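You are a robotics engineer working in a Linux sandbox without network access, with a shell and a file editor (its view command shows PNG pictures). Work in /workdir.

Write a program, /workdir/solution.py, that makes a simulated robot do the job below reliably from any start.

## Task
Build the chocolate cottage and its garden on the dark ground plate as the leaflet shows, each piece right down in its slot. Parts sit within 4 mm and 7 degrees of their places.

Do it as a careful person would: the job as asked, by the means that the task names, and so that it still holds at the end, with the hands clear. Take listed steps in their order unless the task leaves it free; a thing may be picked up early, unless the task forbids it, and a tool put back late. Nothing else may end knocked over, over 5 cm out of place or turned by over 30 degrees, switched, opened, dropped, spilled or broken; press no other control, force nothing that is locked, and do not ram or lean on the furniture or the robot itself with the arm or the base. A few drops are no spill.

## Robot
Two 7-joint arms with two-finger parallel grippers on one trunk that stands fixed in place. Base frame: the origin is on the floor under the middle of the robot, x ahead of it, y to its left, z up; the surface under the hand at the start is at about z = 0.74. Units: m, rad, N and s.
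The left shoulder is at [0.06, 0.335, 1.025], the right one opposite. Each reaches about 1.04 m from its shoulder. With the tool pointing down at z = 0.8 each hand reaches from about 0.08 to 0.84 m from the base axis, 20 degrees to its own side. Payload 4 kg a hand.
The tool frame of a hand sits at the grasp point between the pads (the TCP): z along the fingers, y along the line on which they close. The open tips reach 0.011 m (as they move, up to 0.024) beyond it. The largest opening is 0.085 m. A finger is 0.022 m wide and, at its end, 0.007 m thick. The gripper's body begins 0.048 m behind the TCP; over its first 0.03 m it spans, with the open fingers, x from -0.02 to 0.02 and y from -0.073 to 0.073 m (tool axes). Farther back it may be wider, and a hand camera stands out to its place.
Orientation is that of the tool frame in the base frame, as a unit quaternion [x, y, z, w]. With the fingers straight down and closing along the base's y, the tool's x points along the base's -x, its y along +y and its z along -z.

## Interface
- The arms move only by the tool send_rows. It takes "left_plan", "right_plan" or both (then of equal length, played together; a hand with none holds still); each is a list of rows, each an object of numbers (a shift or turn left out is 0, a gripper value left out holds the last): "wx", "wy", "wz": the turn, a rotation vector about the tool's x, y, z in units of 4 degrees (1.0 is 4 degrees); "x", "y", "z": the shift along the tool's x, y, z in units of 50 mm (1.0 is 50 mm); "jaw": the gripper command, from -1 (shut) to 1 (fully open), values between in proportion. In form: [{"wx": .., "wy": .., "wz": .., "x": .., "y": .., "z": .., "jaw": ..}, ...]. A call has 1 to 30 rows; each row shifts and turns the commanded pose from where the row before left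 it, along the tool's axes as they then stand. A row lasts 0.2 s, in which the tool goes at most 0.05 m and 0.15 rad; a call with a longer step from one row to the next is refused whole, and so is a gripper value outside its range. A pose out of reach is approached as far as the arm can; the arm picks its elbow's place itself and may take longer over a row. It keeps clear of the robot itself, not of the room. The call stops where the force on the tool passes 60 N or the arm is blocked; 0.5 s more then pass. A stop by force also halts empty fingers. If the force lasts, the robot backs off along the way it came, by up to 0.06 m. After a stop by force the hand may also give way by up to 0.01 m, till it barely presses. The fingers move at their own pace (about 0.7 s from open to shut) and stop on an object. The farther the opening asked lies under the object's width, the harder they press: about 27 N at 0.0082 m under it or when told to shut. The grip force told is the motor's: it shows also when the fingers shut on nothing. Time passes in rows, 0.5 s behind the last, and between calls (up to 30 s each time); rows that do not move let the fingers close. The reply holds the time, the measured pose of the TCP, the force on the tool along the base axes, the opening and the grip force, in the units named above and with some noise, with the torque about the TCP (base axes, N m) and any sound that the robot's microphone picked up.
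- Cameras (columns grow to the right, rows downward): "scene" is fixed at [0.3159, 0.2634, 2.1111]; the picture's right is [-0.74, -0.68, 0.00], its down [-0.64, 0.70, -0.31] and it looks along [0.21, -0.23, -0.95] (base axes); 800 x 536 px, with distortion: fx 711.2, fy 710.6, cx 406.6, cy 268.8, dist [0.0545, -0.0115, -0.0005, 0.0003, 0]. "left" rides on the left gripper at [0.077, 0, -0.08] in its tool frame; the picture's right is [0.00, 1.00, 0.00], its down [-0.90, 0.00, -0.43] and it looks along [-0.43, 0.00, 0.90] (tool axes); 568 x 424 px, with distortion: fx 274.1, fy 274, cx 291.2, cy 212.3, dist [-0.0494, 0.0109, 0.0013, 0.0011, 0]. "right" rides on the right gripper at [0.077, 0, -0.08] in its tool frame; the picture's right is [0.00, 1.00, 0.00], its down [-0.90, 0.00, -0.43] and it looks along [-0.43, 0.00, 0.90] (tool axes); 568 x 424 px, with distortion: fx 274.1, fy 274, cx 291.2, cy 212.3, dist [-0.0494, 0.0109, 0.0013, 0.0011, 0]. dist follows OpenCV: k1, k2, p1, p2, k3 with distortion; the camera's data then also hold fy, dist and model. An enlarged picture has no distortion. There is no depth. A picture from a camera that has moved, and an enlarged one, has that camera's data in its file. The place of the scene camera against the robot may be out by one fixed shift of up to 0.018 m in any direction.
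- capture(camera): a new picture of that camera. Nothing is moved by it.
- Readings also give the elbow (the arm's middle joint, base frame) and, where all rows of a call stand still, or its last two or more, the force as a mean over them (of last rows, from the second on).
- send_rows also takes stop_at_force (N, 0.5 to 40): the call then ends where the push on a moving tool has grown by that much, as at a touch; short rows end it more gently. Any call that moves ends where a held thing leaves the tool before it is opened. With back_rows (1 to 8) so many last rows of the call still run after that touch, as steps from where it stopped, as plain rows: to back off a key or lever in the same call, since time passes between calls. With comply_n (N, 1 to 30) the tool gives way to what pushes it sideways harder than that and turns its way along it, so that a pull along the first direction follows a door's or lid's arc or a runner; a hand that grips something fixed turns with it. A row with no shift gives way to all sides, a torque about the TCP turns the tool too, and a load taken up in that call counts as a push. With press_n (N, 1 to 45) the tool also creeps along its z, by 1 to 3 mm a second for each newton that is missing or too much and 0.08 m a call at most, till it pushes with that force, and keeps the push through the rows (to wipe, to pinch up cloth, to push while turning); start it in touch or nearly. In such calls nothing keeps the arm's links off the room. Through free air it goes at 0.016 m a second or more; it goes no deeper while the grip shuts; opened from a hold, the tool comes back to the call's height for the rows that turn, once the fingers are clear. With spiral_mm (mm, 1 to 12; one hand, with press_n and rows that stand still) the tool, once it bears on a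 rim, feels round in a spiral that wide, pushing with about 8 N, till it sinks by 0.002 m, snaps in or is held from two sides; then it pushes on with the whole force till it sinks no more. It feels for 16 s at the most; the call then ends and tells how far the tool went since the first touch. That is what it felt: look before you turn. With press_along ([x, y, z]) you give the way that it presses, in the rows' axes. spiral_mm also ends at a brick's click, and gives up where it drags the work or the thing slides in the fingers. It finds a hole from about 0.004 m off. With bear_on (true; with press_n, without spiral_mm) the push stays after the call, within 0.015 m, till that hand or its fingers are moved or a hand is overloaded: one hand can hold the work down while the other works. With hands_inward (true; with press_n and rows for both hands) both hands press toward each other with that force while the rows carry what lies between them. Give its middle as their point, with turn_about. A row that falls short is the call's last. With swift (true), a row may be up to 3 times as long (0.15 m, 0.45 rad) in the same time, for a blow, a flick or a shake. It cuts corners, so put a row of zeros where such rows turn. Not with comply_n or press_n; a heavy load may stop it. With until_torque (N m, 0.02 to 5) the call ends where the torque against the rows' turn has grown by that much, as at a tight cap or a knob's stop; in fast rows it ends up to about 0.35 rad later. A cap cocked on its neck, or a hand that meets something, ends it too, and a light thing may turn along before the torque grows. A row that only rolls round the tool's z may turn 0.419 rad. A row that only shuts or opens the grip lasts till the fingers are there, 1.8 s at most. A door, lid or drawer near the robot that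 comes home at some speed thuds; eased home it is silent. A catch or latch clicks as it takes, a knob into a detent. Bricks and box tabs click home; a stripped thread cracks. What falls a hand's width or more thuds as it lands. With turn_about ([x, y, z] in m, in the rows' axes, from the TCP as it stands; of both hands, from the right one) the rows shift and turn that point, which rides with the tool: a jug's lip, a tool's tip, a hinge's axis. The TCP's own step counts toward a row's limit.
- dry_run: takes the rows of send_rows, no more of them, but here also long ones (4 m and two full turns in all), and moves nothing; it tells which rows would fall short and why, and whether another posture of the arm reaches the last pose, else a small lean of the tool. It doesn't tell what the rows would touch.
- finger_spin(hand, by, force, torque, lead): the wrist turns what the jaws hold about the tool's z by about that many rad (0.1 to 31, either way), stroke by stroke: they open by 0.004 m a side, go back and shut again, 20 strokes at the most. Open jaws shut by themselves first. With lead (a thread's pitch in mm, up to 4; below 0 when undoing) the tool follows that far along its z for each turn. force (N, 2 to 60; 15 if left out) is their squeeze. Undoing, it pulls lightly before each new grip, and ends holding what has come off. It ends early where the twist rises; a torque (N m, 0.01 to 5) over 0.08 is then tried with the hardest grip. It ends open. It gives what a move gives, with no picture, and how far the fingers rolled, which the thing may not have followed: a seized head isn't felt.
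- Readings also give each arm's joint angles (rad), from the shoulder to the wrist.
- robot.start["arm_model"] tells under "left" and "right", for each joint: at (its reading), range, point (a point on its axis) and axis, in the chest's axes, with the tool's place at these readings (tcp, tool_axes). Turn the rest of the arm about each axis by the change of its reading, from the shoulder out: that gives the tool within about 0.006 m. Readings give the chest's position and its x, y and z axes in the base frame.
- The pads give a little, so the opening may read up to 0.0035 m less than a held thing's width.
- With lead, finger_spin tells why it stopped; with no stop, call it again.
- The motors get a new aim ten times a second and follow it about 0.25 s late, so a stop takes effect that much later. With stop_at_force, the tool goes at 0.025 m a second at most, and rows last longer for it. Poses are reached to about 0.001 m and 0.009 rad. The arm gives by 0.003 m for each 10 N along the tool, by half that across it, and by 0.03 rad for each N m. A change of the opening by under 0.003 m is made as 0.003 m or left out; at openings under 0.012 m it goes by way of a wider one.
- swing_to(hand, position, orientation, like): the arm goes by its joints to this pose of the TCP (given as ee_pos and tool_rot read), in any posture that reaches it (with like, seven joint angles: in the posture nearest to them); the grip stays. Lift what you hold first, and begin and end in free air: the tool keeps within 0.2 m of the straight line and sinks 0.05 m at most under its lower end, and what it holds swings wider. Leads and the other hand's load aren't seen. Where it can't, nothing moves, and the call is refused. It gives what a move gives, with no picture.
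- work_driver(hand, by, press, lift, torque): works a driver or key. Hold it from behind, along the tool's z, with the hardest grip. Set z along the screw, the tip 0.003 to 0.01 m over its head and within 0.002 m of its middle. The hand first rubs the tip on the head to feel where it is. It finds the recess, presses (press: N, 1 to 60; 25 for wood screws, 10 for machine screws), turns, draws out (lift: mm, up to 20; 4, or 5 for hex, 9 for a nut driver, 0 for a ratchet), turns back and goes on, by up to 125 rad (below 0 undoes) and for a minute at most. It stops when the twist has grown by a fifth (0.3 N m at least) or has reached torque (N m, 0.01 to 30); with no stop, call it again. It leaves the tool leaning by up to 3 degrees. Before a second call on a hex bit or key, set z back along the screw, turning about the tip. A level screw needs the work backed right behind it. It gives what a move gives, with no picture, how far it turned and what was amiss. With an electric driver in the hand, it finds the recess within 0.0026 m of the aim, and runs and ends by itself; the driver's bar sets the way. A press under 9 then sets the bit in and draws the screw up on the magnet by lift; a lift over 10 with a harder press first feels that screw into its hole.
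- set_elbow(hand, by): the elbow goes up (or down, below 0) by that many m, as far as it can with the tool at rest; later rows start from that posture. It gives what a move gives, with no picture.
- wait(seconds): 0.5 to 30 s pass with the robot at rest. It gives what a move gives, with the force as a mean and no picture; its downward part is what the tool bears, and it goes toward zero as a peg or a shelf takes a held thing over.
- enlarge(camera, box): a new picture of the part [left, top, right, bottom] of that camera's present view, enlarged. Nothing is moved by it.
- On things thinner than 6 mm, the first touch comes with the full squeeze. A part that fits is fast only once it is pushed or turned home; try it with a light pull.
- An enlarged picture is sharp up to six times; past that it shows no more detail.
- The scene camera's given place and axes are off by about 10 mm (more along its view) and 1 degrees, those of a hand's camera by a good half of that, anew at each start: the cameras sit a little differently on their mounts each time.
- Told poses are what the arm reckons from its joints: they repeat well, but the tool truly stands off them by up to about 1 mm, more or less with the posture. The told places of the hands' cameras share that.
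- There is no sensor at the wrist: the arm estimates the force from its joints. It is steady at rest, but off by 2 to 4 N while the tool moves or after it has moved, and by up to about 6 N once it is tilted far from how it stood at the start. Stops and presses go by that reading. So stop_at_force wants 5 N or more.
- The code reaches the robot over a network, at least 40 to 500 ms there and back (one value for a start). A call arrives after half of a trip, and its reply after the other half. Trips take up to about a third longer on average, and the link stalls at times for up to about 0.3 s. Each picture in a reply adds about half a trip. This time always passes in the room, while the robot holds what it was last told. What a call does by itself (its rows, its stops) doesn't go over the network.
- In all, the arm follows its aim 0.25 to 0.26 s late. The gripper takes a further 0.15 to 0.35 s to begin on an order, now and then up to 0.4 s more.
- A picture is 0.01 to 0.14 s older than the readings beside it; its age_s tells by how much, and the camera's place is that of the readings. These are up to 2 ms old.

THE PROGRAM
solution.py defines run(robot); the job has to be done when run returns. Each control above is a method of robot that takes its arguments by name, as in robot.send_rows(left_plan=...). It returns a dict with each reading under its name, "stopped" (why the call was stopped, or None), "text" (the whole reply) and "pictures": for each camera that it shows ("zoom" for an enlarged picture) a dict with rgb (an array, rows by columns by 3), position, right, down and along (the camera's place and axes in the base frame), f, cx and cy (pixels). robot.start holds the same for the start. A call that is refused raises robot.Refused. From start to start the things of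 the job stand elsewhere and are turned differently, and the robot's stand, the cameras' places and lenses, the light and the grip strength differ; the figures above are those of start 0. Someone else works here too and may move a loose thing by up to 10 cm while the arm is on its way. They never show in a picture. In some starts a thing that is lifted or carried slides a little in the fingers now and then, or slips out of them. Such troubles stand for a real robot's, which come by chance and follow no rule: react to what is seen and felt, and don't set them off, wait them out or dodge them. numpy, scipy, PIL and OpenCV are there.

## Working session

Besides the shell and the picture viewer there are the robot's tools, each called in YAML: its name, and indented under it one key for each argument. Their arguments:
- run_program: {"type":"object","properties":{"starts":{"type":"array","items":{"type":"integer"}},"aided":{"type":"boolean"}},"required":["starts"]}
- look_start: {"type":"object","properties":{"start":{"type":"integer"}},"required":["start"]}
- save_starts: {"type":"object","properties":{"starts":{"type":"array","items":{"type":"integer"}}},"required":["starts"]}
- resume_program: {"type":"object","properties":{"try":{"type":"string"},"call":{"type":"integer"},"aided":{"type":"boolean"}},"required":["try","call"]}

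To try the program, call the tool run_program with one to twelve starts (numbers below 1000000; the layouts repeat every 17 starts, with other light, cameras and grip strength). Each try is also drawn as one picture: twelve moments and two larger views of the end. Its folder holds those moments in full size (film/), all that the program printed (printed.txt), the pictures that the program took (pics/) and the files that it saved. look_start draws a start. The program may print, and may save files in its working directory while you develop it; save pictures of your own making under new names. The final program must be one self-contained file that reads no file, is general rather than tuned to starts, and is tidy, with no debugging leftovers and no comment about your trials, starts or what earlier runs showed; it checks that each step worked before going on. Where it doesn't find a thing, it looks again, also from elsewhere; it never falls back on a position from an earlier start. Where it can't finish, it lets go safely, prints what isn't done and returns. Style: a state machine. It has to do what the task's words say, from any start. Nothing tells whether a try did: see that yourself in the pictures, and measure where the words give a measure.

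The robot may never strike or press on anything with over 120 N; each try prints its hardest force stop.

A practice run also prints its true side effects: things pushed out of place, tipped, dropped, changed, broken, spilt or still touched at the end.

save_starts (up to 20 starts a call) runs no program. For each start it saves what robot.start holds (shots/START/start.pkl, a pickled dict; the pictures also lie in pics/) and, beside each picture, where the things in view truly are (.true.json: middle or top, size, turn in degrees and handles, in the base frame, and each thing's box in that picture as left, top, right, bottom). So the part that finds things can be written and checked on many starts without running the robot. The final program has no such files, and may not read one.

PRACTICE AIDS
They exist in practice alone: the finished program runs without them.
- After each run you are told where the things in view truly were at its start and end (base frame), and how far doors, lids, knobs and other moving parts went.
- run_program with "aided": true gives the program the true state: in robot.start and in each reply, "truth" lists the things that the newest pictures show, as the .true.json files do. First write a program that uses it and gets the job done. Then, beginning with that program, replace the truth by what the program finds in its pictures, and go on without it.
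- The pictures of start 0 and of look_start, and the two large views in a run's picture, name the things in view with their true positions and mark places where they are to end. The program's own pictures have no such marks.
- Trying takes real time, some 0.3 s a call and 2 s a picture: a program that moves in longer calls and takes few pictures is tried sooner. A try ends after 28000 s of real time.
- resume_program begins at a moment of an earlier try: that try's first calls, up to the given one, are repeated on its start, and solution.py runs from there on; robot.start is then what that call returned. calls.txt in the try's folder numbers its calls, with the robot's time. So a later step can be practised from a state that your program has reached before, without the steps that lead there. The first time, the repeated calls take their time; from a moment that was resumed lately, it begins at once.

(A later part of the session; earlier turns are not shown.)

```bash
cd /workdir; cat src/i_job.py; cat dev_log.py
```

```text
# ---------------------------------------------------------------- the job

GATE = 2.5 * MM                 # a piece is lined up this far over a gap that it has to enter
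IN_LINE = 0.6 * MM
PUSHES = ((7, 1.3 * MM), (12, 2.5 * MM))        # force, and how near to its goal it has to bring the piece
NUDGES = np.array([(0, 0), (0, 0), (0, 0), (0, 1), (0, -1), (1, 0), (-1, 0), (1, 1), (-1, -1), (1, -1), (-1, 1)]) * 0.8 * MM
SETBACKS_A_STEP = 10

# Doubts about the place of a piece that was set in its seat, in the piece's axes.
MISFITS = [(0, (0.6, 0.6, 0.4, 0.4, 0.4, 1), 0), (0.1, (2, 2, 2, 2, 2, 3), 0), (0.17, (4, 4, 6, 10, 6, 6), 0)]


class State(Enum):
    SURVEY = auto()
    CHOOSE = auto()
    LOCATE = auto()
    PICK = auto()
    HAND_OVER = auto()
    CARRY = auto()
    ALIGN = auto()
    INSERT = auto()
    RELEASE = auto()
    CHECK = auto()
    INSPECT = auto()
    RECOVER = auto()
    GIVE_UP = auto()
    DONE = auto()


class Job:
    """The state machine: each state is the method of its name, and gives the next state."""

    def __init__(self, robot):
        self.cell = Cell(robot)
        self.steps, self.placed = leaflet_steps(), {}
        self.state, self.setbacks, self.failed = State.SURVEY, 0, None
        self.plan, self.narrows, self.pecks = None, [], 0

    def run(self):
        while self.state is not State.DONE:
            try:
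                self.state = getattr(self, self.state.name.lower())()
            except Setback as setback:
                print(f"Setback in {self.state.name}: {setback}")
                self.setbacks, self.failed = self.setbacks + 1, self.state
                self.state = State.RECOVER if self.setbacks <= SETBACKS_A_STEP else State.GIVE_UP

    @property
    def todo(self):
        return [step for step in self.steps if step not in self.placed]

    @property
    def step(self):
        return self.todo[0]

    @property
    def seat(self):
        """Where the piece of this step is let go."""
        return raised(self.cell.plate.pose @ self.step.seat, self.step.let_go * MM)

    # ------------------------------------------------------------ finding and choosing

    def survey(self):
        cell = self.cell
        if cell.doubt == MOUNT_DOUBT:
            cell.search([cell.plate])
            cell.calibrate()
        cell.search(list(cell.missing))
        return State.CHOOSE

    def choose(self):
        cell = self.cell
        if cell.missing:
            return State.SURVEY
        if not self.todo:
            return State.INSPECT
        held = [arm.load for arm in cell.arms.values() if arm.load]
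        spare = [thing for thing in cell.things if thing.kind is self.step.kind and thing not in self.placed.values()]
        astray = [thing for thing in spare if thing in cell.fallen]
        plans = []
        for piece in held or astray or sorted(spare, key=lambda thing: thing.middle[0]):
            plans += [plan for plan in [cell.plan(piece, self.seat, LEAST_ROOM - 0.4 * MM * min(self.setbacks, 4))] if plan]
            if plans and plans[-1].cost < 2:
                break
        if not plans:
            raise Setback(f"no grip takes the {self.step.name} to its place")
        self.plan = min(plans, key=lambda plan: plan.cost)
        return State.LOCATE if self.plan.pick else State.HAND_OVER if self.plan.meeting else State.CARRY

    def locate(self):
        """Looks at the piece from right above its grip."""
        cell, piece, arm, way = self.cell, self.plan.piece, self.plan.picker, self.plan.pick
        tool, root = way.tool(piece.kind, piece.pose), piece.chain[0]
        hover = raised(tool @ shift(-0.045 * Z), way.rise)
        if arm.model.spare_reach(hover) < 0.012:
            hover = raised(tool @ shift(-way.back * Z), way.rise)
        arm.set_jaws(FULL_OPENING)
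        if not cell.router(arm).arms_are_apart(way.posture, [tool, raised(tool, way.rise), hover]):
            cell.park(cell.other(arm))
        cell.travel(arm, hover, way.posture)
        view = cell.look(arm, halo(piece.shape, piece.pose, 0.02 if root is piece else 0.05))
        if cell.register([view], root, 4) < SURE:
            cell.lose(root)
            raise Setback(f"the {root.kind.name} is not where it was")
        if root is not piece and agreement([view], [piece])[0] < 0.5:
            cell.lose(piece, fallen=True)
            raise Setback(f"the {piece.kind.name} is not where it was")
        distance, angle = gap(tool, way.tool(piece.kind, piece.pose))
        return State.PICK if distance < 8 * MM and angle < 6 * DEG else State.CHOOSE

    # ------------------------------------------------------------ taking

    def pick(self):
        piece, arm, way = self.plan.piece, self.plan.picker, self.plan.pick
        tool = way.tool(piece.kind, piece.pose)
        off = tool @ shift(-way.back * Z)
        arm.set_jaws(way.width + 2 * PICK_GAP)
        arm.go(raised(off, way.rise))
        arm.way_out = way.back, tool[2, 3] + way.rise
        arm.go(raised(off, 0.04 * (not way.back)), pace=4 * MM, stop_at_force=10)
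        view = self.cell.look(arm, halo(piece.shape, piece.pose, 0.02))
        fit([view], [view.station], self.cell.family(piece.chain[0]))
        share, count = agreement([view], [piece])
        if share < 0.35 and count > 15:
            self.cell.lose(piece.chain[0])
            raise Setback(f"the {piece.kind.name} is no longer where it was")
        arm.go(raised(off, 0.012 * (not way.back)), tool, pace=4 * MM, stop_at_force=10)
        arm.settle(tool)
        arm.grip(piece, way)
        arm.withdraw()
        return State.HAND_OVER if self.plan.meeting else State.CARRY

    def hand_over(self):
        cell, plan = self.cell, self.plan
        piece, giver, taker, way, meet = plan.piece, plan.picker, plan.placer, plan.place, plan.meeting
        taker.set_jaws(FULL_OPENING)
        cell.travel(giver, meet.part @ inv(piece.local), meet.postures[giver.hand][-1])
        if not cell.reach(taker, meet.part @ way.grip @ shift(-PASS_BACK * Z), meet.postures[taker.hand][0], 3 * MM):
            raise Setback("the hands find no way to meet")
        views = [cell.look(arm, halo(piece.shape, piece.pose, 0.02)) for arm in (giver, taker)]
        self.find_in_hand(giver, views, [view.station for view in views], [])
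        tool = taker.told(piece.pose @ way.grip)
        if not hands_fit(piece.kind, {giver.hand: inv(piece.local), taker.hand: way.grip},
                         {giver.hand: giver.width, taker.hand: way.width}, least=MM):
            return State.CHOOSE
        taker.set_jaws(way.width + 2 * PICK_GAP)
        taker.go(tool @ shift(-0.045 * Z))
        taker.way_out = PASS_BACK, 0
        taker.go(tool, pace=4 * MM, stop_at_force=10)
        taker.settle(tool)
        taker.grip(piece, way)
        taker.way_out, giver.way_out = None, taker.way_out
        giver.let_go(PICK_GAP)
        giver.withdraw()
        plan.picker, plan.pick, plan.meeting = taker, None, None
        return State.CARRY

    @staticmethod
    def find_in_hand(arm, views, frames, others):
        """Finds the held piece's pose in the hand, together with the frames that place the other things."""
        piece = arm.load
        slid = refind(views, piece, arm.slips) > arm.slips[0][0]
        fit(views, frames + [piece], others + [piece], searches=0)
        share, count = agreement(views, [piece])
        if share < 0.25 and count > 20:
            raise Setback(f"the {piece.kind.name} is not seen in the hand")
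        seen = share > 0.75 and count > 20
        if seen or slid:
            arm.slips = SLIPS[not seen:]
            arm.note_grip()

    # ------------------------------------------------------------ placing

    def carry(self):
        cell, piece, arm, way = self.cell, self.plan.piece, self.plan.placer, self.plan.place
        part = piece.kind.nearest(self.seat, way.part)
        tool = part @ inv(piece.local)
        cell.travel(arm, raised(tool, way.rise), way.posture)
        self.narrows, self.pecks = [height * MM for height in self.step.narrows], 0
        cell.other(arm).set_jaws(FULL_OPENING)
        path = [tool, raised(tool, way.rise / 2), raised(tool @ shift(-way.back * Z), way.rise)]
        cell.watch(arm, raised(part, self.narrows[-1] + GATE), path)
        arm.way_out = way.back, arm.tool[2, 3]
        self.measure(wide=True)
        actual = piece.kind.nearest(self.seat, piece.pose) @ inv(piece.local)
        room = clearance(hand_at(way.width + 2 * RELEASE_GAP).skin, actual, cell.things, 2 * MM)[0]
        fits = room > -0.5 * MM and arm.model.spare_reach(actual) > 0.004 and gap(actual, tool)[0] < 0.025
        if not fits:
            raise Setback(f"the {piece.kind.name} sits too far off in the hand")
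        return State.ALIGN

    def measure(self, wide=False):
        """Finds the plate and the held piece with both cameras."""
        cell, piece, arm = self.cell, self.plan.piece, self.plan.placer
        around = np.vstack([halo(piece.shape, piece.pose, 0.015), halo(piece.shape, self.seat, 0.04)])
        views = [cell.look(each, around) for each in (arm, cell.other(arm))]
        cell.find_plate(views, 4 if wide else 1.5)
        self.find_in_hand(arm, views, [cell.plate] + [view.station for view in views], cell.family(cell.plate))

    def offset(self):
        """The seat that the held piece is meant for, its height over it, and how far its lower edge strays from it."""
        piece = self.plan.piece
        seat = piece.kind.nearest(self.cell.plate.pose @ self.step.seat, piece.pose)
        if piece.kind.turns == ROUND:
            seat = pose(aimed(Z, piece.pose[:3, 0]), seat[:3, 3])
        seat = shift(np.r_[NUDGES[self.pecks], 0] @ self.cell.plate.pose[:3, :3].T) @ seat
        errors = piece.corners - apply(seat, piece.shape.corners)
        heights = apply(seat, piece.shape.corners)[:, 2] - seat[2, 3]
        stray = np.linalg.norm(errors[:, :2], axis=1) / (1 + np.maximum(heights - self.narrows[0], 0) / 0.03)
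        return seat, errors[:, 2].mean(), stray.max()

    def align(self):
        """Lines the piece up over the next gap."""
        piece, arm, gate = self.plan.piece, self.plan.placer, self.narrows[0] + GATE
        for attempt in range(6):
            seat, height, stray = self.offset()
            if abs(height - gate) < 1.5 * MM and stray < (IN_LINE + 0.15 * MM * attempt) * self.step.leeway:
                return State.INSERT
            level = blend(piece.pose, raised(seat, height), 1 if stray > 2 * MM else 0.7)
            target = arm.told(raised(level, gate - height) @ inv(piece.local))
            if height > gate + 6 * MM:
                arm.go(raised(target, height - gate), pace=5 * MM)
                arm.go(target, pace=4 * MM, stop_at_force=10)
                arm.settle(target)
            else:
                arm.go(*[raised(arm.tool, gate - height)] * bool(height < gate - MM), target, pace=3 * MM)
            self.measure()
        raise Setback(f"the {self.step.name} does not come in line")

    def insert(self):
        """Lowers the piece through the gap; where it stands on the rim, it is lined up anew."""
        arm, narrow = self.plan.placer, self.narrows[0]
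        goal = self.narrows[1] + GATE if len(self.narrows) > 1 else self.step.let_go * MM
        for force, home in PUSHES:
            drop = self.offset()[1] - (goal or -1.5 * MM)
            arm.follow(line(arm.tool, raised(arm.tool, -drop), 2 * MM), stop_at_force=force)
            self.measure()
            _, height, stray = self.offset()
            if height < goal + home:
                self.narrows, self.pecks = self.narrows[1:], 0
                return State.ALIGN if self.narrows else State.RELEASE
            if height > narrow - 2.5 * MM or stray > 1.5 * MM * self.step.leeway:
                break
        self.pecks += 1
        if self.pecks == len(NUDGES):
            raise Setback(f"the {self.step.name} does not go in")
        return State.ALIGN

    def release(self):
        piece, arm = self.plan.piece, self.plan.placer
        piece.put(raised(piece.pose, -self.step.let_go * MM), self.cell.plate)
        arm.let_go(RELEASE_GAP)
        self.placed[self.step] = piece
        arm.withdraw()
        return State.CHECK

    def check(self):
        """Makes sure of the piece just placed, and of the earlier ones that show beside it."""
        cell, piece, arm = self.cell, self.plan.piece, self.plan.placer
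        step = list(self.placed)[-1]
        arm.set_jaws(FULL_OPENING)
        views = [cell.look(each, halo(piece.shape, piece.pose, 0.04)) for each in (arm, cell.other(arm))]
        cell.register(views, cell.plate, 2, without=piece)
        self.verify(views, step)
        print(f"The {step.name} is in its place.")
        cell.fallen.discard(piece)
        self.setbacks = 0
        for each in cell.arms.values():
            each.model.shunned.clear()
        for earlier, thing in list(self.placed.items())[:-1]:
            share, count = agreement(views, [thing])
            if share < 0.5 and count > 40:
                self.verify(views, earlier)
        return State.CHOOSE

    def verify(self, views, step):
        """Finds a placed piece anew, in doubt also from elsewhere; if it is off its seat, its step is to be done again."""
        cell, piece, views = self.cell, self.placed[step], list(views)
        seat = piece.kind.nearest(cell.plate.pose @ step.seat, piece.pose)
        for arm in [None, *cell.arms.values()]:
            piece.put(seat, cell.plate)
            views += cell.close_look(arm, piece) if arm else []
            refind(views, piece.free(np.zeros(6)), MISFITS)
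            error, angle = piece.middle - apply(seat, piece.shape.middle), gap(seat, piece.pose)[1]
            share, count = agreement(views, [piece])
            seen, seated = share > 0.5, np.linalg.norm(error) < 3 * MM and error[2] < 2 * MM and angle < 5 * DEG
            if seated and (seen and count > 15 or arm is cell.arms["right"] and (share > 0.35 or count <= 15)):
                piece.put(blend(seat, piece.pose, 0.6), cell.plate)
                return
        cell.fallen.add(self.placed.pop(step))
        if not seen:
            cell.lose(piece)
            raise Setback(f"the {step.name} is not seen in its place")
        raise Setback(f"the {step.name} is {np.linalg.norm(error) / MM:.1f} mm and {angle / DEG:.1f} degrees off")

    # ------------------------------------------------------------ ending

    def inspect(self):
        """Looks the finished work over from four sides, and takes the hands away."""
        cell, views = self.cell, []
        for arm in cell.arms.values():
            for azimuth in (5, 80):
                if cell.face(arm, cell.plate.middle + 0.04 * Z, 0.28, 38, azimuth):
                    views.append(cell.look(arm, np.vstack([thing.corners for thing in cell.family(cell.plate)])))
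            cell.park(arm)
        cell.find_plate(views, 4)
        for step in self.steps:
            self.verify(views, step)
        for arm in cell.arms.values():
            cell.park(arm)
        print("The cottage and its garden are built.")
        return State.DONE

    def recover(self):
        """Notes what was lost, or else which postures did not serve, and takes the hands out of narrow places."""
        cell = self.cell
        for arm in cell.arms.values():
            arm.slips = SLIPS[1:]
            if arm.load and not arm.holds(arm.load.kind):
                cell.lose(arm.load, fallen=True)
                arm.load = None
        for arm, posture in () if cell.missing else self.postures_tried():
            arm.model.shunned.append(posture)
        for arm in cell.arms.values():
            arm.withdraw()
        return State.CHOOSE

    def postures_tried(self):
        plan = self.plan
        if self.failed in (State.LOCATE, State.PICK):
            return [(plan.picker, plan.pick.posture)]
        if self.failed is State.HAND_OVER:
            return [(self.cell.arms[hand], track[0]) for hand, track in plan.meeting.postures.items()]
        if self.failed in (State.CARRY, State.ALIGN, State.INSERT):
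            watcher = self.cell.other(plan.placer)
            return [(plan.placer, plan.place.posture), (watcher, watcher.joints)]
        return []

    def give_up(self):
        """Lays down what the hands hold, and takes them away."""
        for arm in self.cell.arms.values():
            try:
                arm.withdraw()
                if arm.load and arm.holds(arm.load.kind):
                    self.cell.lay_down(arm)
                self.cell.park(arm)
            except Setback as setback:
                print(f"The {arm.hand} hand stays where it is: {setback}")
        print("Not done: " + (", ".join(step.name for step in self.todo) or "the last look at the finished work"))
        return State.DONE


def run(robot):
    Job(robot).run()
# ---- development trailer: logs, state pickles
import pickle, time, io, base64, traceback, os
np.set_printoptions(precision=2, suppress=True, linewidth=200)
_KINDS = {k.name: k for k in list(globals().values()) if isinstance(k, Kind)}
_SHAPES = {**{k.name: k.shape for k in _KINDS.values()}, "table": TABLE}
_STEPS = leaflet_steps()
_D = dict(calls=0, pics=0, states=0, replies=[], robot=None, out=None, t=0.0, save=True)
STOP_AT, RESUME = None, None


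def log(*a):
    line_ = " ".join(str(v) for v in a)
    if _D["out"]:
        _D["out"].write(line_ + "\n"); _D["out"].flush()
    else:
        print(line_)


class _Pk(pickle.Pickler):
    def persistent_id(self, o):
        if isinstance(o, Kind): return ("kind", o.name)
        if isinstance(o, Step): return ("step", o.name)
        if isinstance(o, State): return ("state", o.name)
        if isinstance(o, Shape): return ("shape", [n for n, s in _SHAPES.items() if s is o][0])
        if isinstance(o, type) and o.__name__ in globals() and globals()[o.__name__] is o and o.__module__ == Job.__module__: return ("class", o.__name__)
        if o is _D["robot"]: return ("robot", 0)
        if isinstance(o, np.ndarray) and o.ndim == 3 and o.size > 100000: return ("none", 0)


class _Un(pickle.Unpickler):
    def persistent_load(self, p):
        k, n = p
        return dict(kind=lambda: _KINDS[n], shape=lambda: _SHAPES[n], robot=lambda: _D["robot"], none=lambda: None, state=lambda: State[n],
                    step=lambda: [s for s in _STEPS if s.name == n][0], **{"class": lambda: globals()[n]})[k]()


def _dumps(o):
    f = io.BytesIO(); _Pk(f).dump(o); return f.getvalue()


def _loads(b):
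    return _Un(io.BytesIO(b)).load()


_call = Rig.call
def _logged_call(self, control, **a):
    try:
        r = _call(self, control, **a)
    except Refusal as e:
        log("   REFUSED", str(e)[:230]); _D["replies"].append((control, str(e))); raise
    _D["calls"] += 1
    slim = {k: v for k, v in r.items() if k != "pictures"}
    slim["pictures"] = {c: {**{k: v for k, v in p.items() if k != "rgb"}, "index": _D["pics"]} for c, p in r.get("pictures", {}).items()}
    _D["pics"] += len(slim["pictures"]); _D["replies"].append((control, slim)); _D["t"] = r.get("time_s", _D["t"])
    if "truth" in r and r["truth"]: _D["truth"] = r["truth"]
    if control in ("send_rows", "swing_to"):
        h = a.get("hand") or ("left" if "left_plan" in a else "right"); rows = a.get(h + "_plan", [])
        snd = [l for l in r["text"].splitlines() if "sound" in l.lower() or "heard" in l.lower()]
        log(f"   {_D['calls']} {control[:5]} {h[0]} n{len(rows)}", "jaw" if rows and "jaw" in rows[0] else "", np.array(r[h + "_ee_pos"]) * 1000, "F", np.round(r[h + "_force"]), "open", round(r[h + "_opening"] * 1000, 1),
            r[h + "_gripper_force"], "t", round(_D["t"]), ("STOP " + str(r["stopped"])[:150]) if r["stopped"] else "", *snd,
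            ("dq %.2f" % np.abs(np.array(r[h + "_joint angles"]) - a["like"]).max()) if "like" in a else "")
    return r
Rig.call = _logged_call

_agreement = agreement
def agreement(views, traced):
    r = _agreement(views, traced)
    if not (_D.get("quiet") and r[0] > 0.7): log(f"      agree {traced[0].kind.name} {r[0]:.2f} n{r[1]} pic{_D['pics']}", *[np.round(v.station.change / np.repeat([MM, DEG], 3), 1) for v in views if len(traced) > 1 or not traced[0].kind.pinches])
    if "hook" in _D: _D["hook"](views, traced, r)
    return r

_measure = Job.measure
def _logged_measure(self, wide=False):
    _measure(self, wide)
    seat, h, stray = self.offset(); p = self.plan.piece; u = np.repeat([MM, DEG], 3)
    log(f"    MEASURE h {h / MM:.1f} stray {stray / MM:.2f} off", untwist(inv(seat) @ p.pose) / u, "inhand", untwist(p.local @ self.plan.place.grip) / u, "plate", untwist(self.cell.plate.pose)[[0, 1, 5]] / u[[0, 1, 5]])
Job.measure = _logged_measure


def _pose_text(t):
    T = t.pose
    return f"{t.kind.name} {np.round(t.middle * 1000, 1)} yaw {np.degrees(np.arctan2(T[1, 0], T[0, 0])):.1f} tilt {np.degrees(np.arccos(np.clip(T[2, 2], -1, 1))):.1f}"


def _wrap(state):
    name = state.name.lower(); method = getattr(Job, name)
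    def wrapped(self):
        _D["states"] += 1; n = _D["states"]; t0 = time.process_time()
        if _D["save"]:
            open(f"s{n:03d}.pkl", "wb").write(_dumps((self, {k: _D[k] for k in ("calls", "pics", "states")}, len(_D["replies"]))))
        log(f"== {n} {state.name} [{self.step.name if self.todo else ''}] call {_D['calls']} t {_D['t']:.0f} cpu {t0:.0f}")
        if STOP_AT and STOP_AT(self): return State.DONE
        try:
            nxt = method(self)
        except Setback as e:
            log("  SETBACK", e); raise
        finally:
            if _D["save"]: pickle.dump(_D["replies"], open("replies.pkl", "wb"))
        if state is State.SURVEY:
            for t in self.cell.things:
                if t.parent is None: log("   ", _pose_text(t))
            log("    level", self.cell.level, *[untwist(inv(a.nominal) @ a.mount.local) / np.repeat([MM, DEG], 3) for a in self.cell.arms.values()])
        if state is State.CHOOSE and nxt in (State.LOCATE, State.CARRY, State.HAND_OVER):
            p = self.plan; d = lambda w: "-" if w is None else "w%.0f tilt %.0f back %.0f rise %.0f" % (w.width / MM, np.degrees(np.arccos(-(w.part @ w.grip)[2, 2])), w.back / MM, w.rise / MM)
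            log(f"    PLAN {p.cost:.1f} {p.picker.hand} {d(p.pick)} -> {p.placer.hand} {d(p.place)} cpu {time.process_time() - t0:.1f}")
        if state in (State.LOCATE, State.CHECK):
            p = self.plan.piece; log("    AT", _pose_text(p))
            if state is State.CHECK:
                st = [s for s, q in self.placed.items() if q is p][0]
                log("    SEAT", st.name, untwist(inv(p.kind.nearest(self.cell.plate.pose @ st.seat, p.pose)) @ p.pose) / np.repeat([MM, DEG], 3))
            for t in _D.get("truth", []):
                if np.linalg.norm(np.array(t["centre"]) - p.middle) < 0.012: log("    TRUE", t["name"], np.array(t["centre"]) * 1000, t["yaw"], t["tilt"])
        return nxt
    setattr(Job, name, wrapped)
for _s in State:
    if _s is not State.DONE: _wrap(_s)


def run(robot):
    _D["robot"], _D["out"] = robot, open("log.txt", "w")
    if RESUME:
        job, d, _ = _loads(base64.b64decode(RESUME)); _D.update(calls=d["calls"], states=d["states"] - 1)
        if "left_ee_pos" in robot.start: job.cell.rig.reading = robot.start
    else:
        job = Job(robot); job.steps = _STEPS
    try:
        job.run()
    except Exception:
        log(traceback.format_exc()); print(traceback.format_exc()[-900:])
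    print("END t", _D["t"], "calls", _D["calls"], "pics", _D["pics"], "cpu", round(time.process_time()))
```

```bash
cd /workdir; cat sm.py lg.py replay.py crop.py ed.py; ls runs
```

```text
"""sm.py RUN [from_state] [to_state]: compact log summary"""
import sys,re,glob
for run in sorted(glob.glob(f'/workdir/runs/{sys.argv[1]}')):
    a=int(sys.argv[2]) if len(sys.argv)>2 else 0; b=int(sys.argv[3]) if len(sys.argv)>3 else 9999
    print('#',run.split('/')[-1]); n=0; cur=''; ag=[]
    def flush():
        global cur
        if cur: print(cur)
        cur=''
    for l in open(run+'/log.txt'):
        l=l.rstrip(); m=re.match(r'== (\d+) (\w+) \[(.*)\] call (\d+) t (\d+)',l)
        if m: n=int(m[1])
        if not a<=n<=b: continue
        if m:
            if m[2]=='CHOOSE': flush(); cur=f'{n} {m[3]} t{m[5]}:'
            elif m[2] in('ALIGN','INSERT'): cur+=' '+m[2][0]
            elif m[2] in('RECOVER','SURVEY','INSPECT','GIVE_UP'): cur+=f' {n}{m[2]}'
        elif 'PLAN' in l: cur+=' '+re.sub(r'ight|eft|tilt |back |rise |cpu ','',l.strip()[5:])+' |'
        elif 'MEASURE' in l: m=re.search(r'h (\S+) stray (\S+)',l); cur+=f' {float(m[1]):.0f}/{float(m[2]):.1f}'
        elif 'SEAT' in l: cur+=' SEAT'+re.sub(r'\s+',' ',l[l.index('['):])
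        elif 'SETBACK' in l or 'REFUSED' in l: cur+=f' !!{n} '+l.strip()[:110]
        elif 'STOP' in l: cur+='*'
        elif 'Error' in l: cur+=' '+l
    flush()
"""lg.py RUN from to [regex to drop]: raw log lines of these states"""
import sys,re,glob
run=glob.glob(f'/workdir/runs/{sys.argv[1]}')[0]; a,b=int(sys.argv[2]),int(sys.argv[3]); drop=sys.argv[4] if len(sys.argv)>4 else 'agree'; n=0
for l in open(run+'/log.txt'):
    m=re.match(r'== (\d+)',l); n=int(m[1]) if m else n
    if a<=n<=b and not re.search(drop,l): print(re.sub(r'\s+',' ',l.replace('send_ ','').replace('the force on the tool changed by as much as was asked; the commanded pose now lies',''))[:230])
"""replay.py RUN STATE [count]: re-runs states offline on the recorded replies; overlays go to v/o*.png"""
import sys,glob,pickle,os
sys.path.insert(0,'/workdir')
exec(''.join(open(f).read() for f in sorted(glob.glob('/workdir/src/*.py')))+open('/workdir/dev_log.py').read())
from mont import mont
def overlay(view,traced,gain=1.5):
    im=np.clip(view.rgb*gain,0,255).astype(np.uint8)[...,::-1].copy()
    tr=Trace(view,traced)
    if len(tr.points):
        s,o=tr.scan(5); ok=(s*(np.abs(o)<(1.2+0.35*tr.per_mm)[:,None])).max(1)>np.where(tr.plain,0.3,0.15)
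        for p,k,m in zip(tr.pixels,ok,tr.plain): cv2.circle(im,tuple(np.rint(p*8).astype(int)),8,((0,255,0) if k else (0,0,255)) if m else (255,200,0),-1,cv2.LINE_AA,3)
    return im
class Replay:
    class Refused(Exception): pass
    def __init__(self,run,at):
        self.replies=pickle.load(open(run+'/replies.pkl','rb')); self.at=at
        self.files=[f for f in sorted(glob.glob(run+'/pics/*.png'),key=lambda f:int(os.path.basename(f).split('_')[0])) if not os.path.basename(f).startswith('000')]
    def picture(self,p):
        p=dict(p); p['rgb']=cv2.imread(self.files[p['index']])[...,::-1].copy(); return p
    def __getattr__(self,control):
        def f(**a):
            pic=control in('capture','enlarge')
            while (self.replies[self.at][0] in('capture','enlarge'))!=pic:
                if not pic: return self.last()
                self.at+=1
            c,r=self.replies[self.at]; self.at+=1
            if isinstance(r,str): raise self.Refused(r)
            r=dict(r); ps=[self.picture(p) for p in r['pictures'].values()]
            r['pictures']={n:p for p in ps for n in('zoom','left','right')} if False else ({('zoom' if control=='enlarge' else a['camera']):ps[0]} if ps else {})
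            return r
        return f
    def last(self):
        return [r for c,r in self.replies[:self.at] if not isinstance(r,str) and 'left_ee_pos' in r][-1]
def load(run,n):
    run=glob.glob(f'/workdir/runs/{run}')[0]; R=Replay(run,0); _D['robot']=R; _D['save']=False
    job,d,at=_loads(open(f'{run}/s{n:03d}.pkl','rb').read()); R.at=at; _D.update(d); _D['states']-=1
    for a in job.cell.arms.values():
        if not hasattr(a,'way_out'): a.way_out=None; a.slips=SLIPS[-len(a.slips)-4:]
    return job,R
IMS=[]
def hook(views,traced,r):
    for v in views: IMS.append((overlay(v,traced),f'{traced[0].kind.name[:12]} {r[0]:.2f}'))
if __name__=='__main__':
    job,R=load(sys.argv[1],int(sys.argv[2])); _D['hook']=hook
    try:
        for _ in range(int(sys.argv[3]) if len(sys.argv)>3 else 1): job.state=getattr(job,job.state.name.lower())()
    except (Setback,IndexError) as e: print('ENDED',repr(e))
    for f in glob.glob('/workdir/v/o*.png'): os.remove(f)
    for k in range(0,len(IMS),4): mont([i for i,_ in IMS[k:k+4]],2,f'/workdir/v/o{k//4}.png',1,[l for _,l in IMS[k:k+4]])
    print(len(IMS),'overlays')
"""crop.py RUN STATE: big crops round the piece in each fitted view of that state, plain and with the model"""
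import sys; A=sys.argv[1:]; sys.argv=['x']
exec(open('/workdir/replay.py').read().split("if __name__")[0])
job,R=load(A[0],int(A[1])); out=[]; seen=set()
def hk(views,traced,r):
    if len(traced)>1 or not traced[0].kind.pinches: return
    for v in views:
        if id(v) in seen and len(A)<4: continue
        seen.add(id(v)); keep.append(v)
        p=v.project(traced[0].corners)[0]; c=(p.min(0)+p.max(0))/2; h=max(np.ptp(p,axis=0).max()/2*1.15,30); k=190/h
        M=np.array([[k,0,190-k*c[0]],[0,k,190-k*c[1]]]); im=cv2.warpAffine(v.rgb,M,(380,380),flags=cv2.INTER_CUBIC)
        im=(255*np.clip(im/230,0,1)**0.6).astype(np.uint8)[...,::-1].copy(); o=im.copy(); tr=Trace(v,traced)
        if len(tr.points):
            s,of=tr.scan(5); ok=(s*(np.abs(of)<(1.2+0.35*tr.per_mm)[:,None])).max(1)>np.where(tr.plain,0.3,0.15)
            for q,g,m in zip(tr.pixels,ok,tr.plain): cv2.circle(o,tuple(np.rint((M@np.r_[q,1])*8).astype(int)),10,((0,255,0) if g else (0,0,255)) if m else ((255,200,0) if g else (255,0,255)),-1,cv2.LINE_AA,3)
        out.extend([im,o])
keep=[]; _D['hook']=hk
try:
    for _ in range(int(A[2]) if len(A)>2 else 1): job.state=getattr(job,job.state.name.lower())()
except (Setback,IndexError) as e: print('ENDED',repr(e))
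mont(out[:12],4,'/workdir/v/m.png')
def sub(p,*pairs):
    p='/workdir/src/'+p; s=open(p).read()
    for a,b in pairs:
        assert s.count(a)>=1,(p,a)
        s=s.replace(a,b)
    open(p,'w').write(s)
def between(p,a,b,new):
    p='/workdir/src/'+p; s=open(p).read(); i=s.index(a); j=s.index(b,i) if b else len(s); open(p,'w').write(s[:i]+new+s[j:])
002_start0
003_start0
004_start0
005_start0
006_start0
007_start0
007_start17
008_start0
008_start17
008_start34
009_start0
009_start1
009_start3
010_start0
010_start1
010_start3
011_start0
011_start1
011_start3
012_start0
012_start1
012_start3
013_start0
013_start1
013_start3
014_start0
014_start1
014_start2
014_start3
014_start4
014_start5
015_start0
015_start1
015_start2
015_start3
016_start0
016_start2
016_start3
016_start5
016_start6
016_start7
016_start8
016_start9
```

```bash
cd /workdir; python3 sm.py '016_start[578]'
```

```text
# 016_start5
 1SURVEY
2 back gable t100: 3.5 l w8 45 0 131 -> r w8 45 0 40 4.6 | 35/1.9 A 12/1.3 11/0.6 I -0/0.6 SEAT[ 0.04 0.21 -0.28 -0.13 0.02 0.09]
11 front gable t185: 1.0 l w8 30 0 131 -> l w8 30 0 116 0.5 | 116/2.2 A 11/0.9 11/1.1 12/1.0 I -0/0.5 SEAT[ 0.19 -0.04 -0.21 -0.03 0.08 0.12]
19 right wall t245: 1.2 l w8 15 0 83 -> l w8 15 0 116 2.6 | 115/0.8 A 65/1.4 65/0.2 I 12/0.2 A I -0/0.5 SEAT[-0.11 -0.12 -0.13 -0. -0.04 0.05]
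29 left wall t314: 0.8 l w8 15 0 72 -> l w8 15 0 116 0.7 | 116/1.1 A 64/1.0 65/0.6 I 11/1.7 A 12/0.6 I -0/0.7 SEAT[ 0.11 0.32 -0.18 0.05 -0.01 -0.01]
39 chimney t374: 1.2 l w20 30 0 72 -> l w20 30 0 116 2.9 | 116/1.1 A 10/0.6 I 1/0.2 SEAT[ 0.05 -0.01 0.21 0.08 -0. -0.12]
47 door t424: 1.6 l w26 15 0 70 -> l w26 15 0 131 2.8 | 130/0.6 A 12/0.4 I 0/0.5 SEAT[ 0.03 0.06 0. -0.07 0.01 -0.24]
55 right roof t477: 1.3 r w57 15 0 125 -> r w57 42 35 72 0.9 | 73/3.1 A 17/0.5 I 0/0.4 SEAT[-0.15 0.13 0.13 0. -0.37 -0.11]
63 left roof t538: 9.7 r w57 15 0 111 -> l w57 67 35 72 1.2 |* !!66 SETBACK the left arm was stopped: stopped in row 13 (left hand): the arm was blocked; the commanded pose is no 67RECOVER
68 left roof t601: 5.1 r - -> l w57 42 0 72 0.7 | 69/6.7 A 18/0.6 I 0/0.6 SEAT[ 0.11 0.27 0.01 0.04 -0.02 -0.17]
75 chimney top t667: 1.9 l w17 45 0 70 -> l w17 45 0 40 3.1 | 40/0.9 A 14/0.5 I 1/0.5 SEAT[ 0.26 -0.04 0.29 0.02 -0.1 -0. ]
83 wafer roll t734: 2.7 r w11 15 0 70 -> r w11 15 0 40 2.3 | 44/0.9 A 12/0.4 I 4/0.5 SEAT[-1.46 -0.52 -0.03 -0.07 -0.04 0.01]
91 toadstool stalk t789: 1.7 l w14 15 0 70 -> l w14 15 0 139 11.0 | 138/0.7 A 12/0.3 I 1/0.2 SEAT[ 0.18 -0.02 0.11 -0.01 0.03 -0.03]
99 lower tree half t859: 0.9 r w6 30 0 121 -> r w6 30 0 127 1.1 | 128/1.0 A 10/0.7 I 0/0.9 SEAT[-0.03 0.21 -0.16 -0.06 0.05 0.71]
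107 toadstool hat t925: 3.1 r w36 45 0 70 -> r w36 45 0 111 3.1 | 111/0.6 A 7/1.1 I -1/0.7 !!114 SETBACK the toadstool hat is 3.2 mm and 0.5 degrees off 115RECOVER
116 toadstool hat t1025: 0.6 r w36 1 0 114 -> r w36 0 0 111 11.9 | 110/0.6 A 7/0.3 I -2/0.3 !!123 SETBACK the toadstool hat is 3.3 mm and 0.8 degrees off 124RECOVER
125 toadstool hat t1121: 0.7 r w36 1 0 114 -> r w36 0 0 111 11.9 | 110/1.1 A 8/1.3 I -2/1.0 SEAT[-0.06 0.19 -1.76 -0.54 -0.14 0.09]
133 upper tree half t1212: 2.7 r w6 30 0 70 -> r w6 30 0 127 2.2 | 127/1.7 A 89/1.6 90/0.8 I 46/0.3 A I 11/1.1 A 11/0.3 I -0/0.2 SEAT[ 0.09 0.16 -0.14 0. 0.05 -0.21]
145 middle fence t1300: 1.2 r w46 0 0 70 -> r w46 0 0 121 3.4 | 117/1.0 A 11/0.4 I 0/0.6 SEAT[ 0.17 0.01 0.28 0.1 0.05 -0.03]
153 left fence t1352: 0.7 r w6 15 0 70 -> r w6 15 0 121 2.1 | 122/1.4 A 11/0.7 I 1/0.3 SEAT[0.12 0.11 0.23 0. 0.1 0.18]
161 right fence t1403: 0.5 r w6 15 0 70 -> r w6 15 0 131 0.8 | 132/0.9 A 12/0.8 12/0.2 I 1/0.4 SEAT[-0.08 0.13 0.3 0. 0.08 0.21]
169  t1470: 170INSPECT
# 016_start7
 1SURVEY
2 back gable t114: 1.9 l w8 45 0 131 -> l w8 45 0 40 4.2 | 40/1.4 A 11/0.8 12/0.7 I -0/0.6 SEAT[-0.07 0.14 -0.28 -0.08 0.06 -0.08]
10 front gable t163: 0.8 l w8 30 0 131 -> l w8 30 0 116 0.6 | 116/1.9 A 11/0.8 11/0.6 I -0/0.7 SEAT[-0.05 -0.07 -0.22 -0.05 -0.04 0.36]
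18 right wall t218: 1.4 l w8 30 0 83 -> l w8 30 0 116 3.7 | 113/3.3 A 64/1.1 65/0.2 I 12/1.0 A 12/0.3 I -0/0.8 SEAT[ 0.13 0.23 -0.07 -0.07 0.05 -0.06]
28 left wall t290: 1.0 l w8 15 0 72 -> l w8 15 0 116 2.3 | 116/2.3 A 64/1.1 64/0.5 I 11/0.7 A 12/0.9 11/0.5 I -0/0.6 SEAT[ 0.07 0.11 -0.01 -0.05 -0.02 0.38]
38 chimney t356: 1.9 l w20 45 0 72 -> l w20 45 0 116 3.7 | 116/1.7 A 12/0.7 I 0/0.6 SEAT[ 0.26 -0.13 0.03 0.08 -0.1 0.19]
46 door t410: 1.9 l w26 15 0 70 -> l w26 15 0 131 3.0 | 130/1.7 A 11/1.1 12/0.3 I -1/0.4 SEAT[-0.12 0.02 0. -0.05 -0.04 -0.19]
54 right roof t465: 1.1 r w57 15 0 70 -> r w57 42 35 72 0.9 | 74/1.1 A 17/0.8 I 1/0.7 SEAT[-0.19 -0.04 0.06 0.07 0.1 -0.04]
62 left roof t520: 9.0 r w57 15 0 70 -> l w57 67 35 72 0.7 | 70/3.5 A 16/0.5 I 0/0.5 !!70 SETBACK the chimney is 5.1 mm and 5.2 degrees off 71RECOVER
72 chimney t649: 0.6 r w20 16 0 121 -> r w20 15 0 121 2.5 | !!73 SETBACK the chimney is not where it was 74RECOVER
75 chimney t665: 76SURVEY !!76 SETBACK not found: chimney 77RECOVER
78 chimney t771: 79SURVEY !!79 SETBACK not found: chimney 80RECOVER
# 016_start8
 1SURVEY
2 back gable t93: 1.3 l w8 45 0 131 -> l w8 45 0 40 2.2 | 38/1.1 A 11/1.3 12/0.8 I -1/0.4 SEAT[ 0. -0.01 -0.27 0.14 -0.03 -0.02]
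10 front gable t152: 1.3 l w8 15 0 131 -> l w8 15 0 116 0.6 | 102/1.7 A 11/0.1 I* -0/0.3 SEAT[ 0.01 -0.03 -0.2 -0.02 -0.02 0.16]
18 right wall t209: 1.8 l w8 30 0 83 -> l w8 30 0 116 3.8 | 116/1.2 A 65/0.3 I 11/1.2 A 11/0.7 I -0/0.3 SEAT[ 0.08 -0.05 -0.14 -0.05 0.03 -0. ]
28 left wall t292: 1.2 l w8 30 0 72 -> l w8 30 0 116 2.0 | 112/1.7 A 64/0.9 64/0.8 I 12/0.8 A 12/0.9 11/0.2 I -0/0.2 SEAT[ 0.26 0.3 -0.06 0.12 -0.23 0.47]
38 chimney t369: 2.0 l w20 60 0 72 -> l w20 60 0 116 5.9 | 117/1.8 A 11/0.9 12/0.5 I 0/0.7 SEAT[ 0.62 -0.09 -0.24 0.02 0.03 -0.08]
46 door t436: 2.0 l w26 15 0 70 -> l w26 15 0 131 2.4 | 131/0.5 A 11/0.4 I -0/0.2 SEAT[-0.02 -0.06 -0.06 0.02 -0.02 -0.02]
54 right roof t509: 1.1 r w57 15 0 111 -> r w57 42 35 72 0.7 |* !!56 SETBACK the roof slipped out of the right hand 57RECOVER
58 right roof t539: 59SURVEY
60 right roof t550: 1.1 r w57 15 0 111 -> r w57 42 35 72 0.5 | 69/7.1 A 16/0.3 I 1/0.9 SEAT[-0.15 0.1 0.05 -0.06 0.07 -0.07]
68 left roof t614: 8.9 r w57 15 0 125 -> l w57 67 35 72 0.6 | 73/1.0 A 17/0.8 I 1/1.3 SEAT[ 0.32 -0.09 0.05 0.01 -0.09 0.16]
77 chimney top t719: 2.0 l w17 45 0 70 -> l w17 45 0 40 2.6 | 39/2.2 A 13/0.5 I -2/0.4 SEAT[-0.1 -0.07 0.11 0.07 0.02 -0.01]
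85 wafer roll t786: 2.5 r w11 15 0 125 -> r w11 15 0 40 2.1 | 44/1.9 A 13/0.8 I 4/0.7 SEAT[-1.41 0.71 -0.12 -0.03 -0.01 0. ]
93 toadstool stalk t858: 1.8 r w14 30 0 70 -> r w14 30 0 139 8.4 | 140/0.5 A 12/0.7 I -1/0.7 SEAT[ 0.01 -0.1 0.19 0.02 0.04 0. ]
101 lower tree half t927: 1.9 r w6 45 0 121 -> r w6 45 0 127 2.7 |* !!103 SETBACK the lower tree half slipped out of the right hand 104RECOVER
105 lower tree half t962: 106SURVEY !!106 SETBACK not found: lower tree half 107RECOVER
108 lower tree half t1059: 109SURVEY !!109 SETBACK not found: lower tree half 110RECOVER
111 lower tree half t1169: 112SURVEY !!112 SETBACK not found: lower tree half 113RECOVER
```

```bash
cd /workdir; python3 lg.py 016_start7 62 73 'XXX' | cut -c1-200; ls runs/016_start7 | head -20; ls runs/016_start7/film; ls runs/016_start7/pics | tail -40 | tr '\n' ' '
```

```text
== 62 CHOOSE [left roof] call 313 t 520 cpu 78 
 PLAN 9.0 right w57 tilt 15 back 0 rise 70 -> left w57 tilt 67 back 35 rise 72 cpu 0.7 
== 63 LOCATE [left roof] call 313 t 520 cpu 79 
 314 r n1 [ 674.7 -118.9 921.9] F [ 0. -0. 0.] open 84.8 0.0 t 522 
 315 swing r n0 [ 719.4 -364.4 943.4] F [ 0. -3. 0.] open 84.8 0.0 t 526 dq 0.04 
 316 r n3 [ 768.7 -366.5 880. ] F [ 1. -0. -1.] open 84.8 0.0 t 527 
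 agree roof 1.00 n194 pic122 
 AT roof [ 806.9 -375.6 749.1] yaw -102.9 tilt 0.0 
 TRUE chocolate roof [ 807. -376. 749.] -103.0 0 
== 64 PICK [left roof] call 317 t 527 cpu 79 
 318 r n1 jaw [ 768.4 -367. 879.6] F [2. 1. 2.] open 68.8 0.1 t 529 
 319 r n2 [ 780. -368.6 837.2] F [ 1. -1. 1.] open 68.8 0.1 t 530 
 320 r n8 [ 779.4 -370.2 805.8] F [ 0. -2. 1.] open 68.8 0.1 t 532 
 agree roof 1.00 n182 pic123 
 322 r n10 [ 780.1 -369.4 765.5] F [ 1. -0. 2.] open 68.8 0.1 t 535 
 323 r n1 [ 779.5 -368.7 767.5] F [-0. -2. -1.] open 68.8 0.0 t 536 
 324 r n1 [ 779.6 -369.8 765.9] F [0. 0. 0.] open 68.8 0.0 t 536 
 325 r n1 jaw [ 780. -369.4 766.4] F [ 2. -1. 2.] open 57.3 36.3 t 538 
 326 r n4 [ 779.3 -369.7 785.7] F [ 1. -1. -2.] open 57.3 35.7 t 539 
 327 r n2 [ 779.5 -369.1 836.2] F [ 0. -1. -2.] open 57.3 36.1 t 540 
== 65 HAND_OVER [left roof] call 327 t 540 cpu 79 
 328 swing l n0 [ 399.7 400.2 1019.8] F [-1. -2. 0.] open 85.3 0.0 t 544 dq 0.07 
 329 r n7 [ 670.3 -363.8 1012. ] F [ 1. -2. 0.] open 56.8 36.7 t 546 
 330 swing r n0 [522.3 -47.8 942. ] F [ 1. -1. 1.] open 56.8 36.5 t 551 dq 0.02 
 331 r n2 [565.5 -20.3 941.1] F [ 0. -1. 0.] open 56.8 36.2 t 552 
 332 swing l n0 [ 527.3 63.9 1007. ] F [-0. 1. 0.] open 85.3 0.1 t 558 dq 0.03 
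 agree roof 0.12 n251 pic125 
 agree roof 0.41 n278 pic125 
 agree roof 0.76 n286 pic125 
 agree roof 0.35 n246 pic125 
 agree roof 0.91 n284 pic125 
 agree roof 0.41 n270 pic125 
 agree roof 0.95 n286 pic125 
 agree roof 0.98 n264 pic125 
 335 l n1 jaw [ 527.3 63.6 1007.1] F [-0. 0. 0.] open 69.3 0.1 t 562 
 336 l n10 [581.7 77.6 911.3] F [-4. 0. 2.] open 69.3 0.0 t 565 
 337 l n12 [581.1 33.1 912.9] F [-2. 0. 2.] open 69.3 0.1 t 568 
 338 l n1 [581.3 33.6 911.9] F [-3. 1. 2.] open 69.3 0.1 t 569 
 339 l n1 [581.5 31.8 911.9] F [-3. -0. 3.] open 69.3 0.0 t 569 
 340 l n1 jaw [581.5 32.9 911.9] F [-4. -0. 1.] open 54.5 23.9 t 572 
 341 r n1 jaw [565.3 -21.2 940.9] F [ 1. -1. -0.] open 69.5 0.1 t 573 
 342 r n12 [537.8 -63.2 989. ] F [ 1. 0. -0.] open 69.5 0.0 t 576 
== 66 CARRY [left roof] call 342 t 576 cpu 82 
 343 swing r n0 [ 400. -399.9 1019.7] F [ 2. -0. 1.] open 69.5 0.0 t 580 dq 0.04 
 344 l n3 [581.6 31.9 988.7] F [-4. 0. 0.] open 54.5 25.0 t 581 
 345 l n1 [581.8 32. 988.9] F [-4. 0. 0.] open 54.5 25.4 t 582 
 346 swing l n0 [ 400.1 400. 1020.3] F [-0. -1. -1.] open 54.5 25.5 t 589 dq 0.04 
 347 swing l n0 [634.1 -1.4 977. ] F [-1. -1. -1.] open 54.5 26.0 t 595 dq 0.03 
 348 l n3 [677.2 -26.3 912.2] F [ 0. -1. -2.] open 54.5 25.4 t 596 
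 349 r n1 jaw [ 400.1 -399.9 1019.6] F [-0. -0. 1.] open 85.3 0.1 t 598 
 350 swing r n0 [ 711.2 -121.8 932.7] F [ 1. -2. 1.] open 85.3 0.1 t 604 dq 0.03 
 agree ground plate 0.73 n455 pic127 [-0.2 0.4 -0. 0. 0.1 -0. ] [ 0. 0.2 -0.2 -0. -0. -0. ] 
 agree roof 0.50 n107 pic127 
 agree roof 0.79 n117 pic127 
 agree roof 0.81 n116 pic127 
 agree roof 0.81 n116 pic127 
 agree roof 0.41 n115 pic127 
 agree roof 0.52 n120 pic127 
 agree roof 0.14 n108 pic127 
 agree roof 0.80 n115 pic127 
 MEASURE h 69.9 stray 3.46 off [-45.09 1.92 53.39 3.82 -0.29 -0.79] inhand [2.08 2.09 0.9 0.23 3.91 0.39] plate [673.53 -56.1 -89.96] 
== 67 ALIGN [left roof] call 352 t 604 cpu 85 
 353 l n1 [677. -26.1 910.9] F [-1. -1. -3.] open 54.5 25.2 t 608 
 354 l n14 [677.3 -27.6 859.2] F [-1. -1. -1.] open 54.5 25.4 t 611 
 355 l n1 [677.3 -26.3 857.7] F [-0. -2. -2.] open 54.5 25.9 t 612 
 agree ground plate 0.75 n634 pic129 [-0.1 0.3 -0.2 0. 0. -0. ] [-0.1 0.1 -0.2 -0. -0.1 -0.1] 
 agree roof 0.85 n116 pic129 
 agree roof 0.87 n115 pic129 
 agree roof 0.86 n118 pic129 
 MEASURE h 16.5 stray 0.46 off [-10.36 0.1 12.85 -0.25 0.29 -0.15] inhand [1.99 2.17 0.95 0.32 3.88 0.32] plate [673.85 -56.28 -89.91] 
== 68 INSERT [left roof] call 357 t 612 cpu 86 
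 358 l n8 [677.4 -26.7 841.5] F [-1. -1. -1.] open 54.5 25.1 t 616 
 agree ground plate 0.75 n665 pic131 [-0.1 0.3 -0.1 0. 0. 0. ] [-0.1 0. -0.2 -0. -0. -0.1] 
 agree roof 0.84 n75 pic131 
 agree roof 0.82 n74 pic131 
 agree roof 0.82 n73 pic131 
 MEASURE h 0.3 stray 0.49 off [-0.08 -0.34 0.39 -0.16 0.34 -0.26] inhand [1.93 2.22 0.92 0.42 3.85 0.29] plate [673.91 -56.41 -89.83] 
== 69 RELEASE [left roof] call 360 t 616 cpu 88 
 361 l n1 jaw [677.3 -26.8 841.6] F [-1. -1. -1.] open 64.8 0.1 t 619 
 362 l n10 [645.5 -17.2 872.9] F [-0. -0. -2.] open 64.8 0.0 t 622 
 363 l n2 [645.6 -16.9 913. ] F [-2. -1. -2.] open 64.8 0.0 t 623 
== 70 CHECK [chimney top] call 363 t 623 cpu 88 
 364 l n1 jaw [645.5 -17.2 912.9] F [-2. -1. -2.] open 85.3 0.1 t 624 
 agree ground plate 0.68 n523 pic133 [-0.2 0. 0.2 0. 0. 0.1] [ 0.1 0.2 0.1 0. -0. -0.1] 
 agree roof 0.84 n129 pic133 
 agree roof 0.84 n129 pic133 
 agree gable 0.45 n11 pic133 
 agree gable 0.94 n65 pic133 
 agree side wall 1.00 n29 pic133 
 agree side wall 0.00 n0 pic133 
 agree chimney 0.09 n80 pic133 
 agree chimney 0.48 n77 pic133 
 agree chimney 0.89 n88 pic133 
 agree chimney 0.89 n88 pic133 
 367 l n2 [602.8 9.1 933.8] F [-1. -0. -1.] open 85.3 0.0 t 627 
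 368 l n1 [602.6 8.9 934.5] F [-1. -2. -2.] open 85.3 0.0 t 628 
 369 swing l n0 [ 400.1 399.5 1019.8] F [-0. 0. -0.] open 85.3 0.0 t 634 dq 0.05 
 370 swing l n0 [680.3 -1.5 930.3] F [-1. 0. -1.] open 85.3 0.0 t 638 dq 0.10 
 agree ground plate 0.88 n225 pic134 [-0.2 -0.5 -0.3 -0.1 -0.1 -0.2] 
 agree chimney 0.60 n119 pic134 
 agree chimney 0.90 n124 pic134 
 agree chimney 0.90 n124 pic134 
 372 swing r n0 [ 677.5 -172.5 937.9] F [ 2. -2. 0.] open 85.3 0.2 t 649 dq 0.02 
 agree ground plate 0.75 n217 pic135 [-0. -0.2 -0.2 0. -0.1 -0. ] 
 agree chimney 0.53 n137 pic135 
 agree chimney 0.89 n139 pic135 
 agree chimney 0.89 n139 pic135 
 SETBACK the chimney is 5.1 mm and 5.2 degrees off 
== 71 RECOVER [chimney] call 373 t 649 cpu 92 
== 72 CHOOSE [chimney] call 373 t 649 cpu 92 
 PLAN 0.6 right w20 tilt 16 back 0 rise 121 -> right w20 tilt 15 back 0 rise 121 cpu 2.5 
== 73 LOCATE [chimney] call 373 t 649 cpu 94 
 374 swing l n0 [ 400.1 399.7 1020.5] F [1. 0. 1.] open 85.3 0.0 t 656 dq 0.07 
 375 swing r n0 [ 695. -119.6 1016.8] F [ 1. -2. -0.] open 85.3 0.2 t 665 dq 0.10 
 agree ground plate 0.80 n494 pic136 [-0.1 -0.1 0.4 -0.1 0. -0. ] 
 agree chimney 0.12 n57 pic136 
 SETBACK the chimney is not where it was 
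calls.txt
film
film.png
log.txt
pics
printed.txt
replies.pkl
s001.pkl
s002.pkl
s003.pkl
s004.pkl
s005.pkl
s006.pkl
s007.pkl
s008.pkl
s009.pkl
s010.pkl
s011.pkl
s012.pkl
s013.pkl
00_0s.png
01_27s.png
02_79s.png
03_124s.png
04_157s.png
05_198s.png
06_283s.png
07_364s.png
08_452s.png
09_558s.png
10_781s.png
11_886s.png
511_zoom.json 511_zoom.png 513_left.json 513_left.png 514_zoom.json 514_zoom.png 515_zoom.json 515_zoom.png 516_zoom.json 516_zoom.png 518_right.json 518_right.png 519_zoom.json 519_zoom.png 520_zoom.json 520_zoom.png 521_zoom.json 521_zoom.png 523_left.json 523_left.png 524_zoom.json 524_zoom.png 525_zoom.json 525_zoom.png 528_right.json 528_right.png 529_zoom.json 529_zoom.png 530_zoom.json 530_zoom.png 533_left.json 533_left.png 534_zoom.json 534_zoom.png 536_right.json 536_right.png 537_zoom.json 537_zoom.png 538_zoom.json 538_zoom.png 
```

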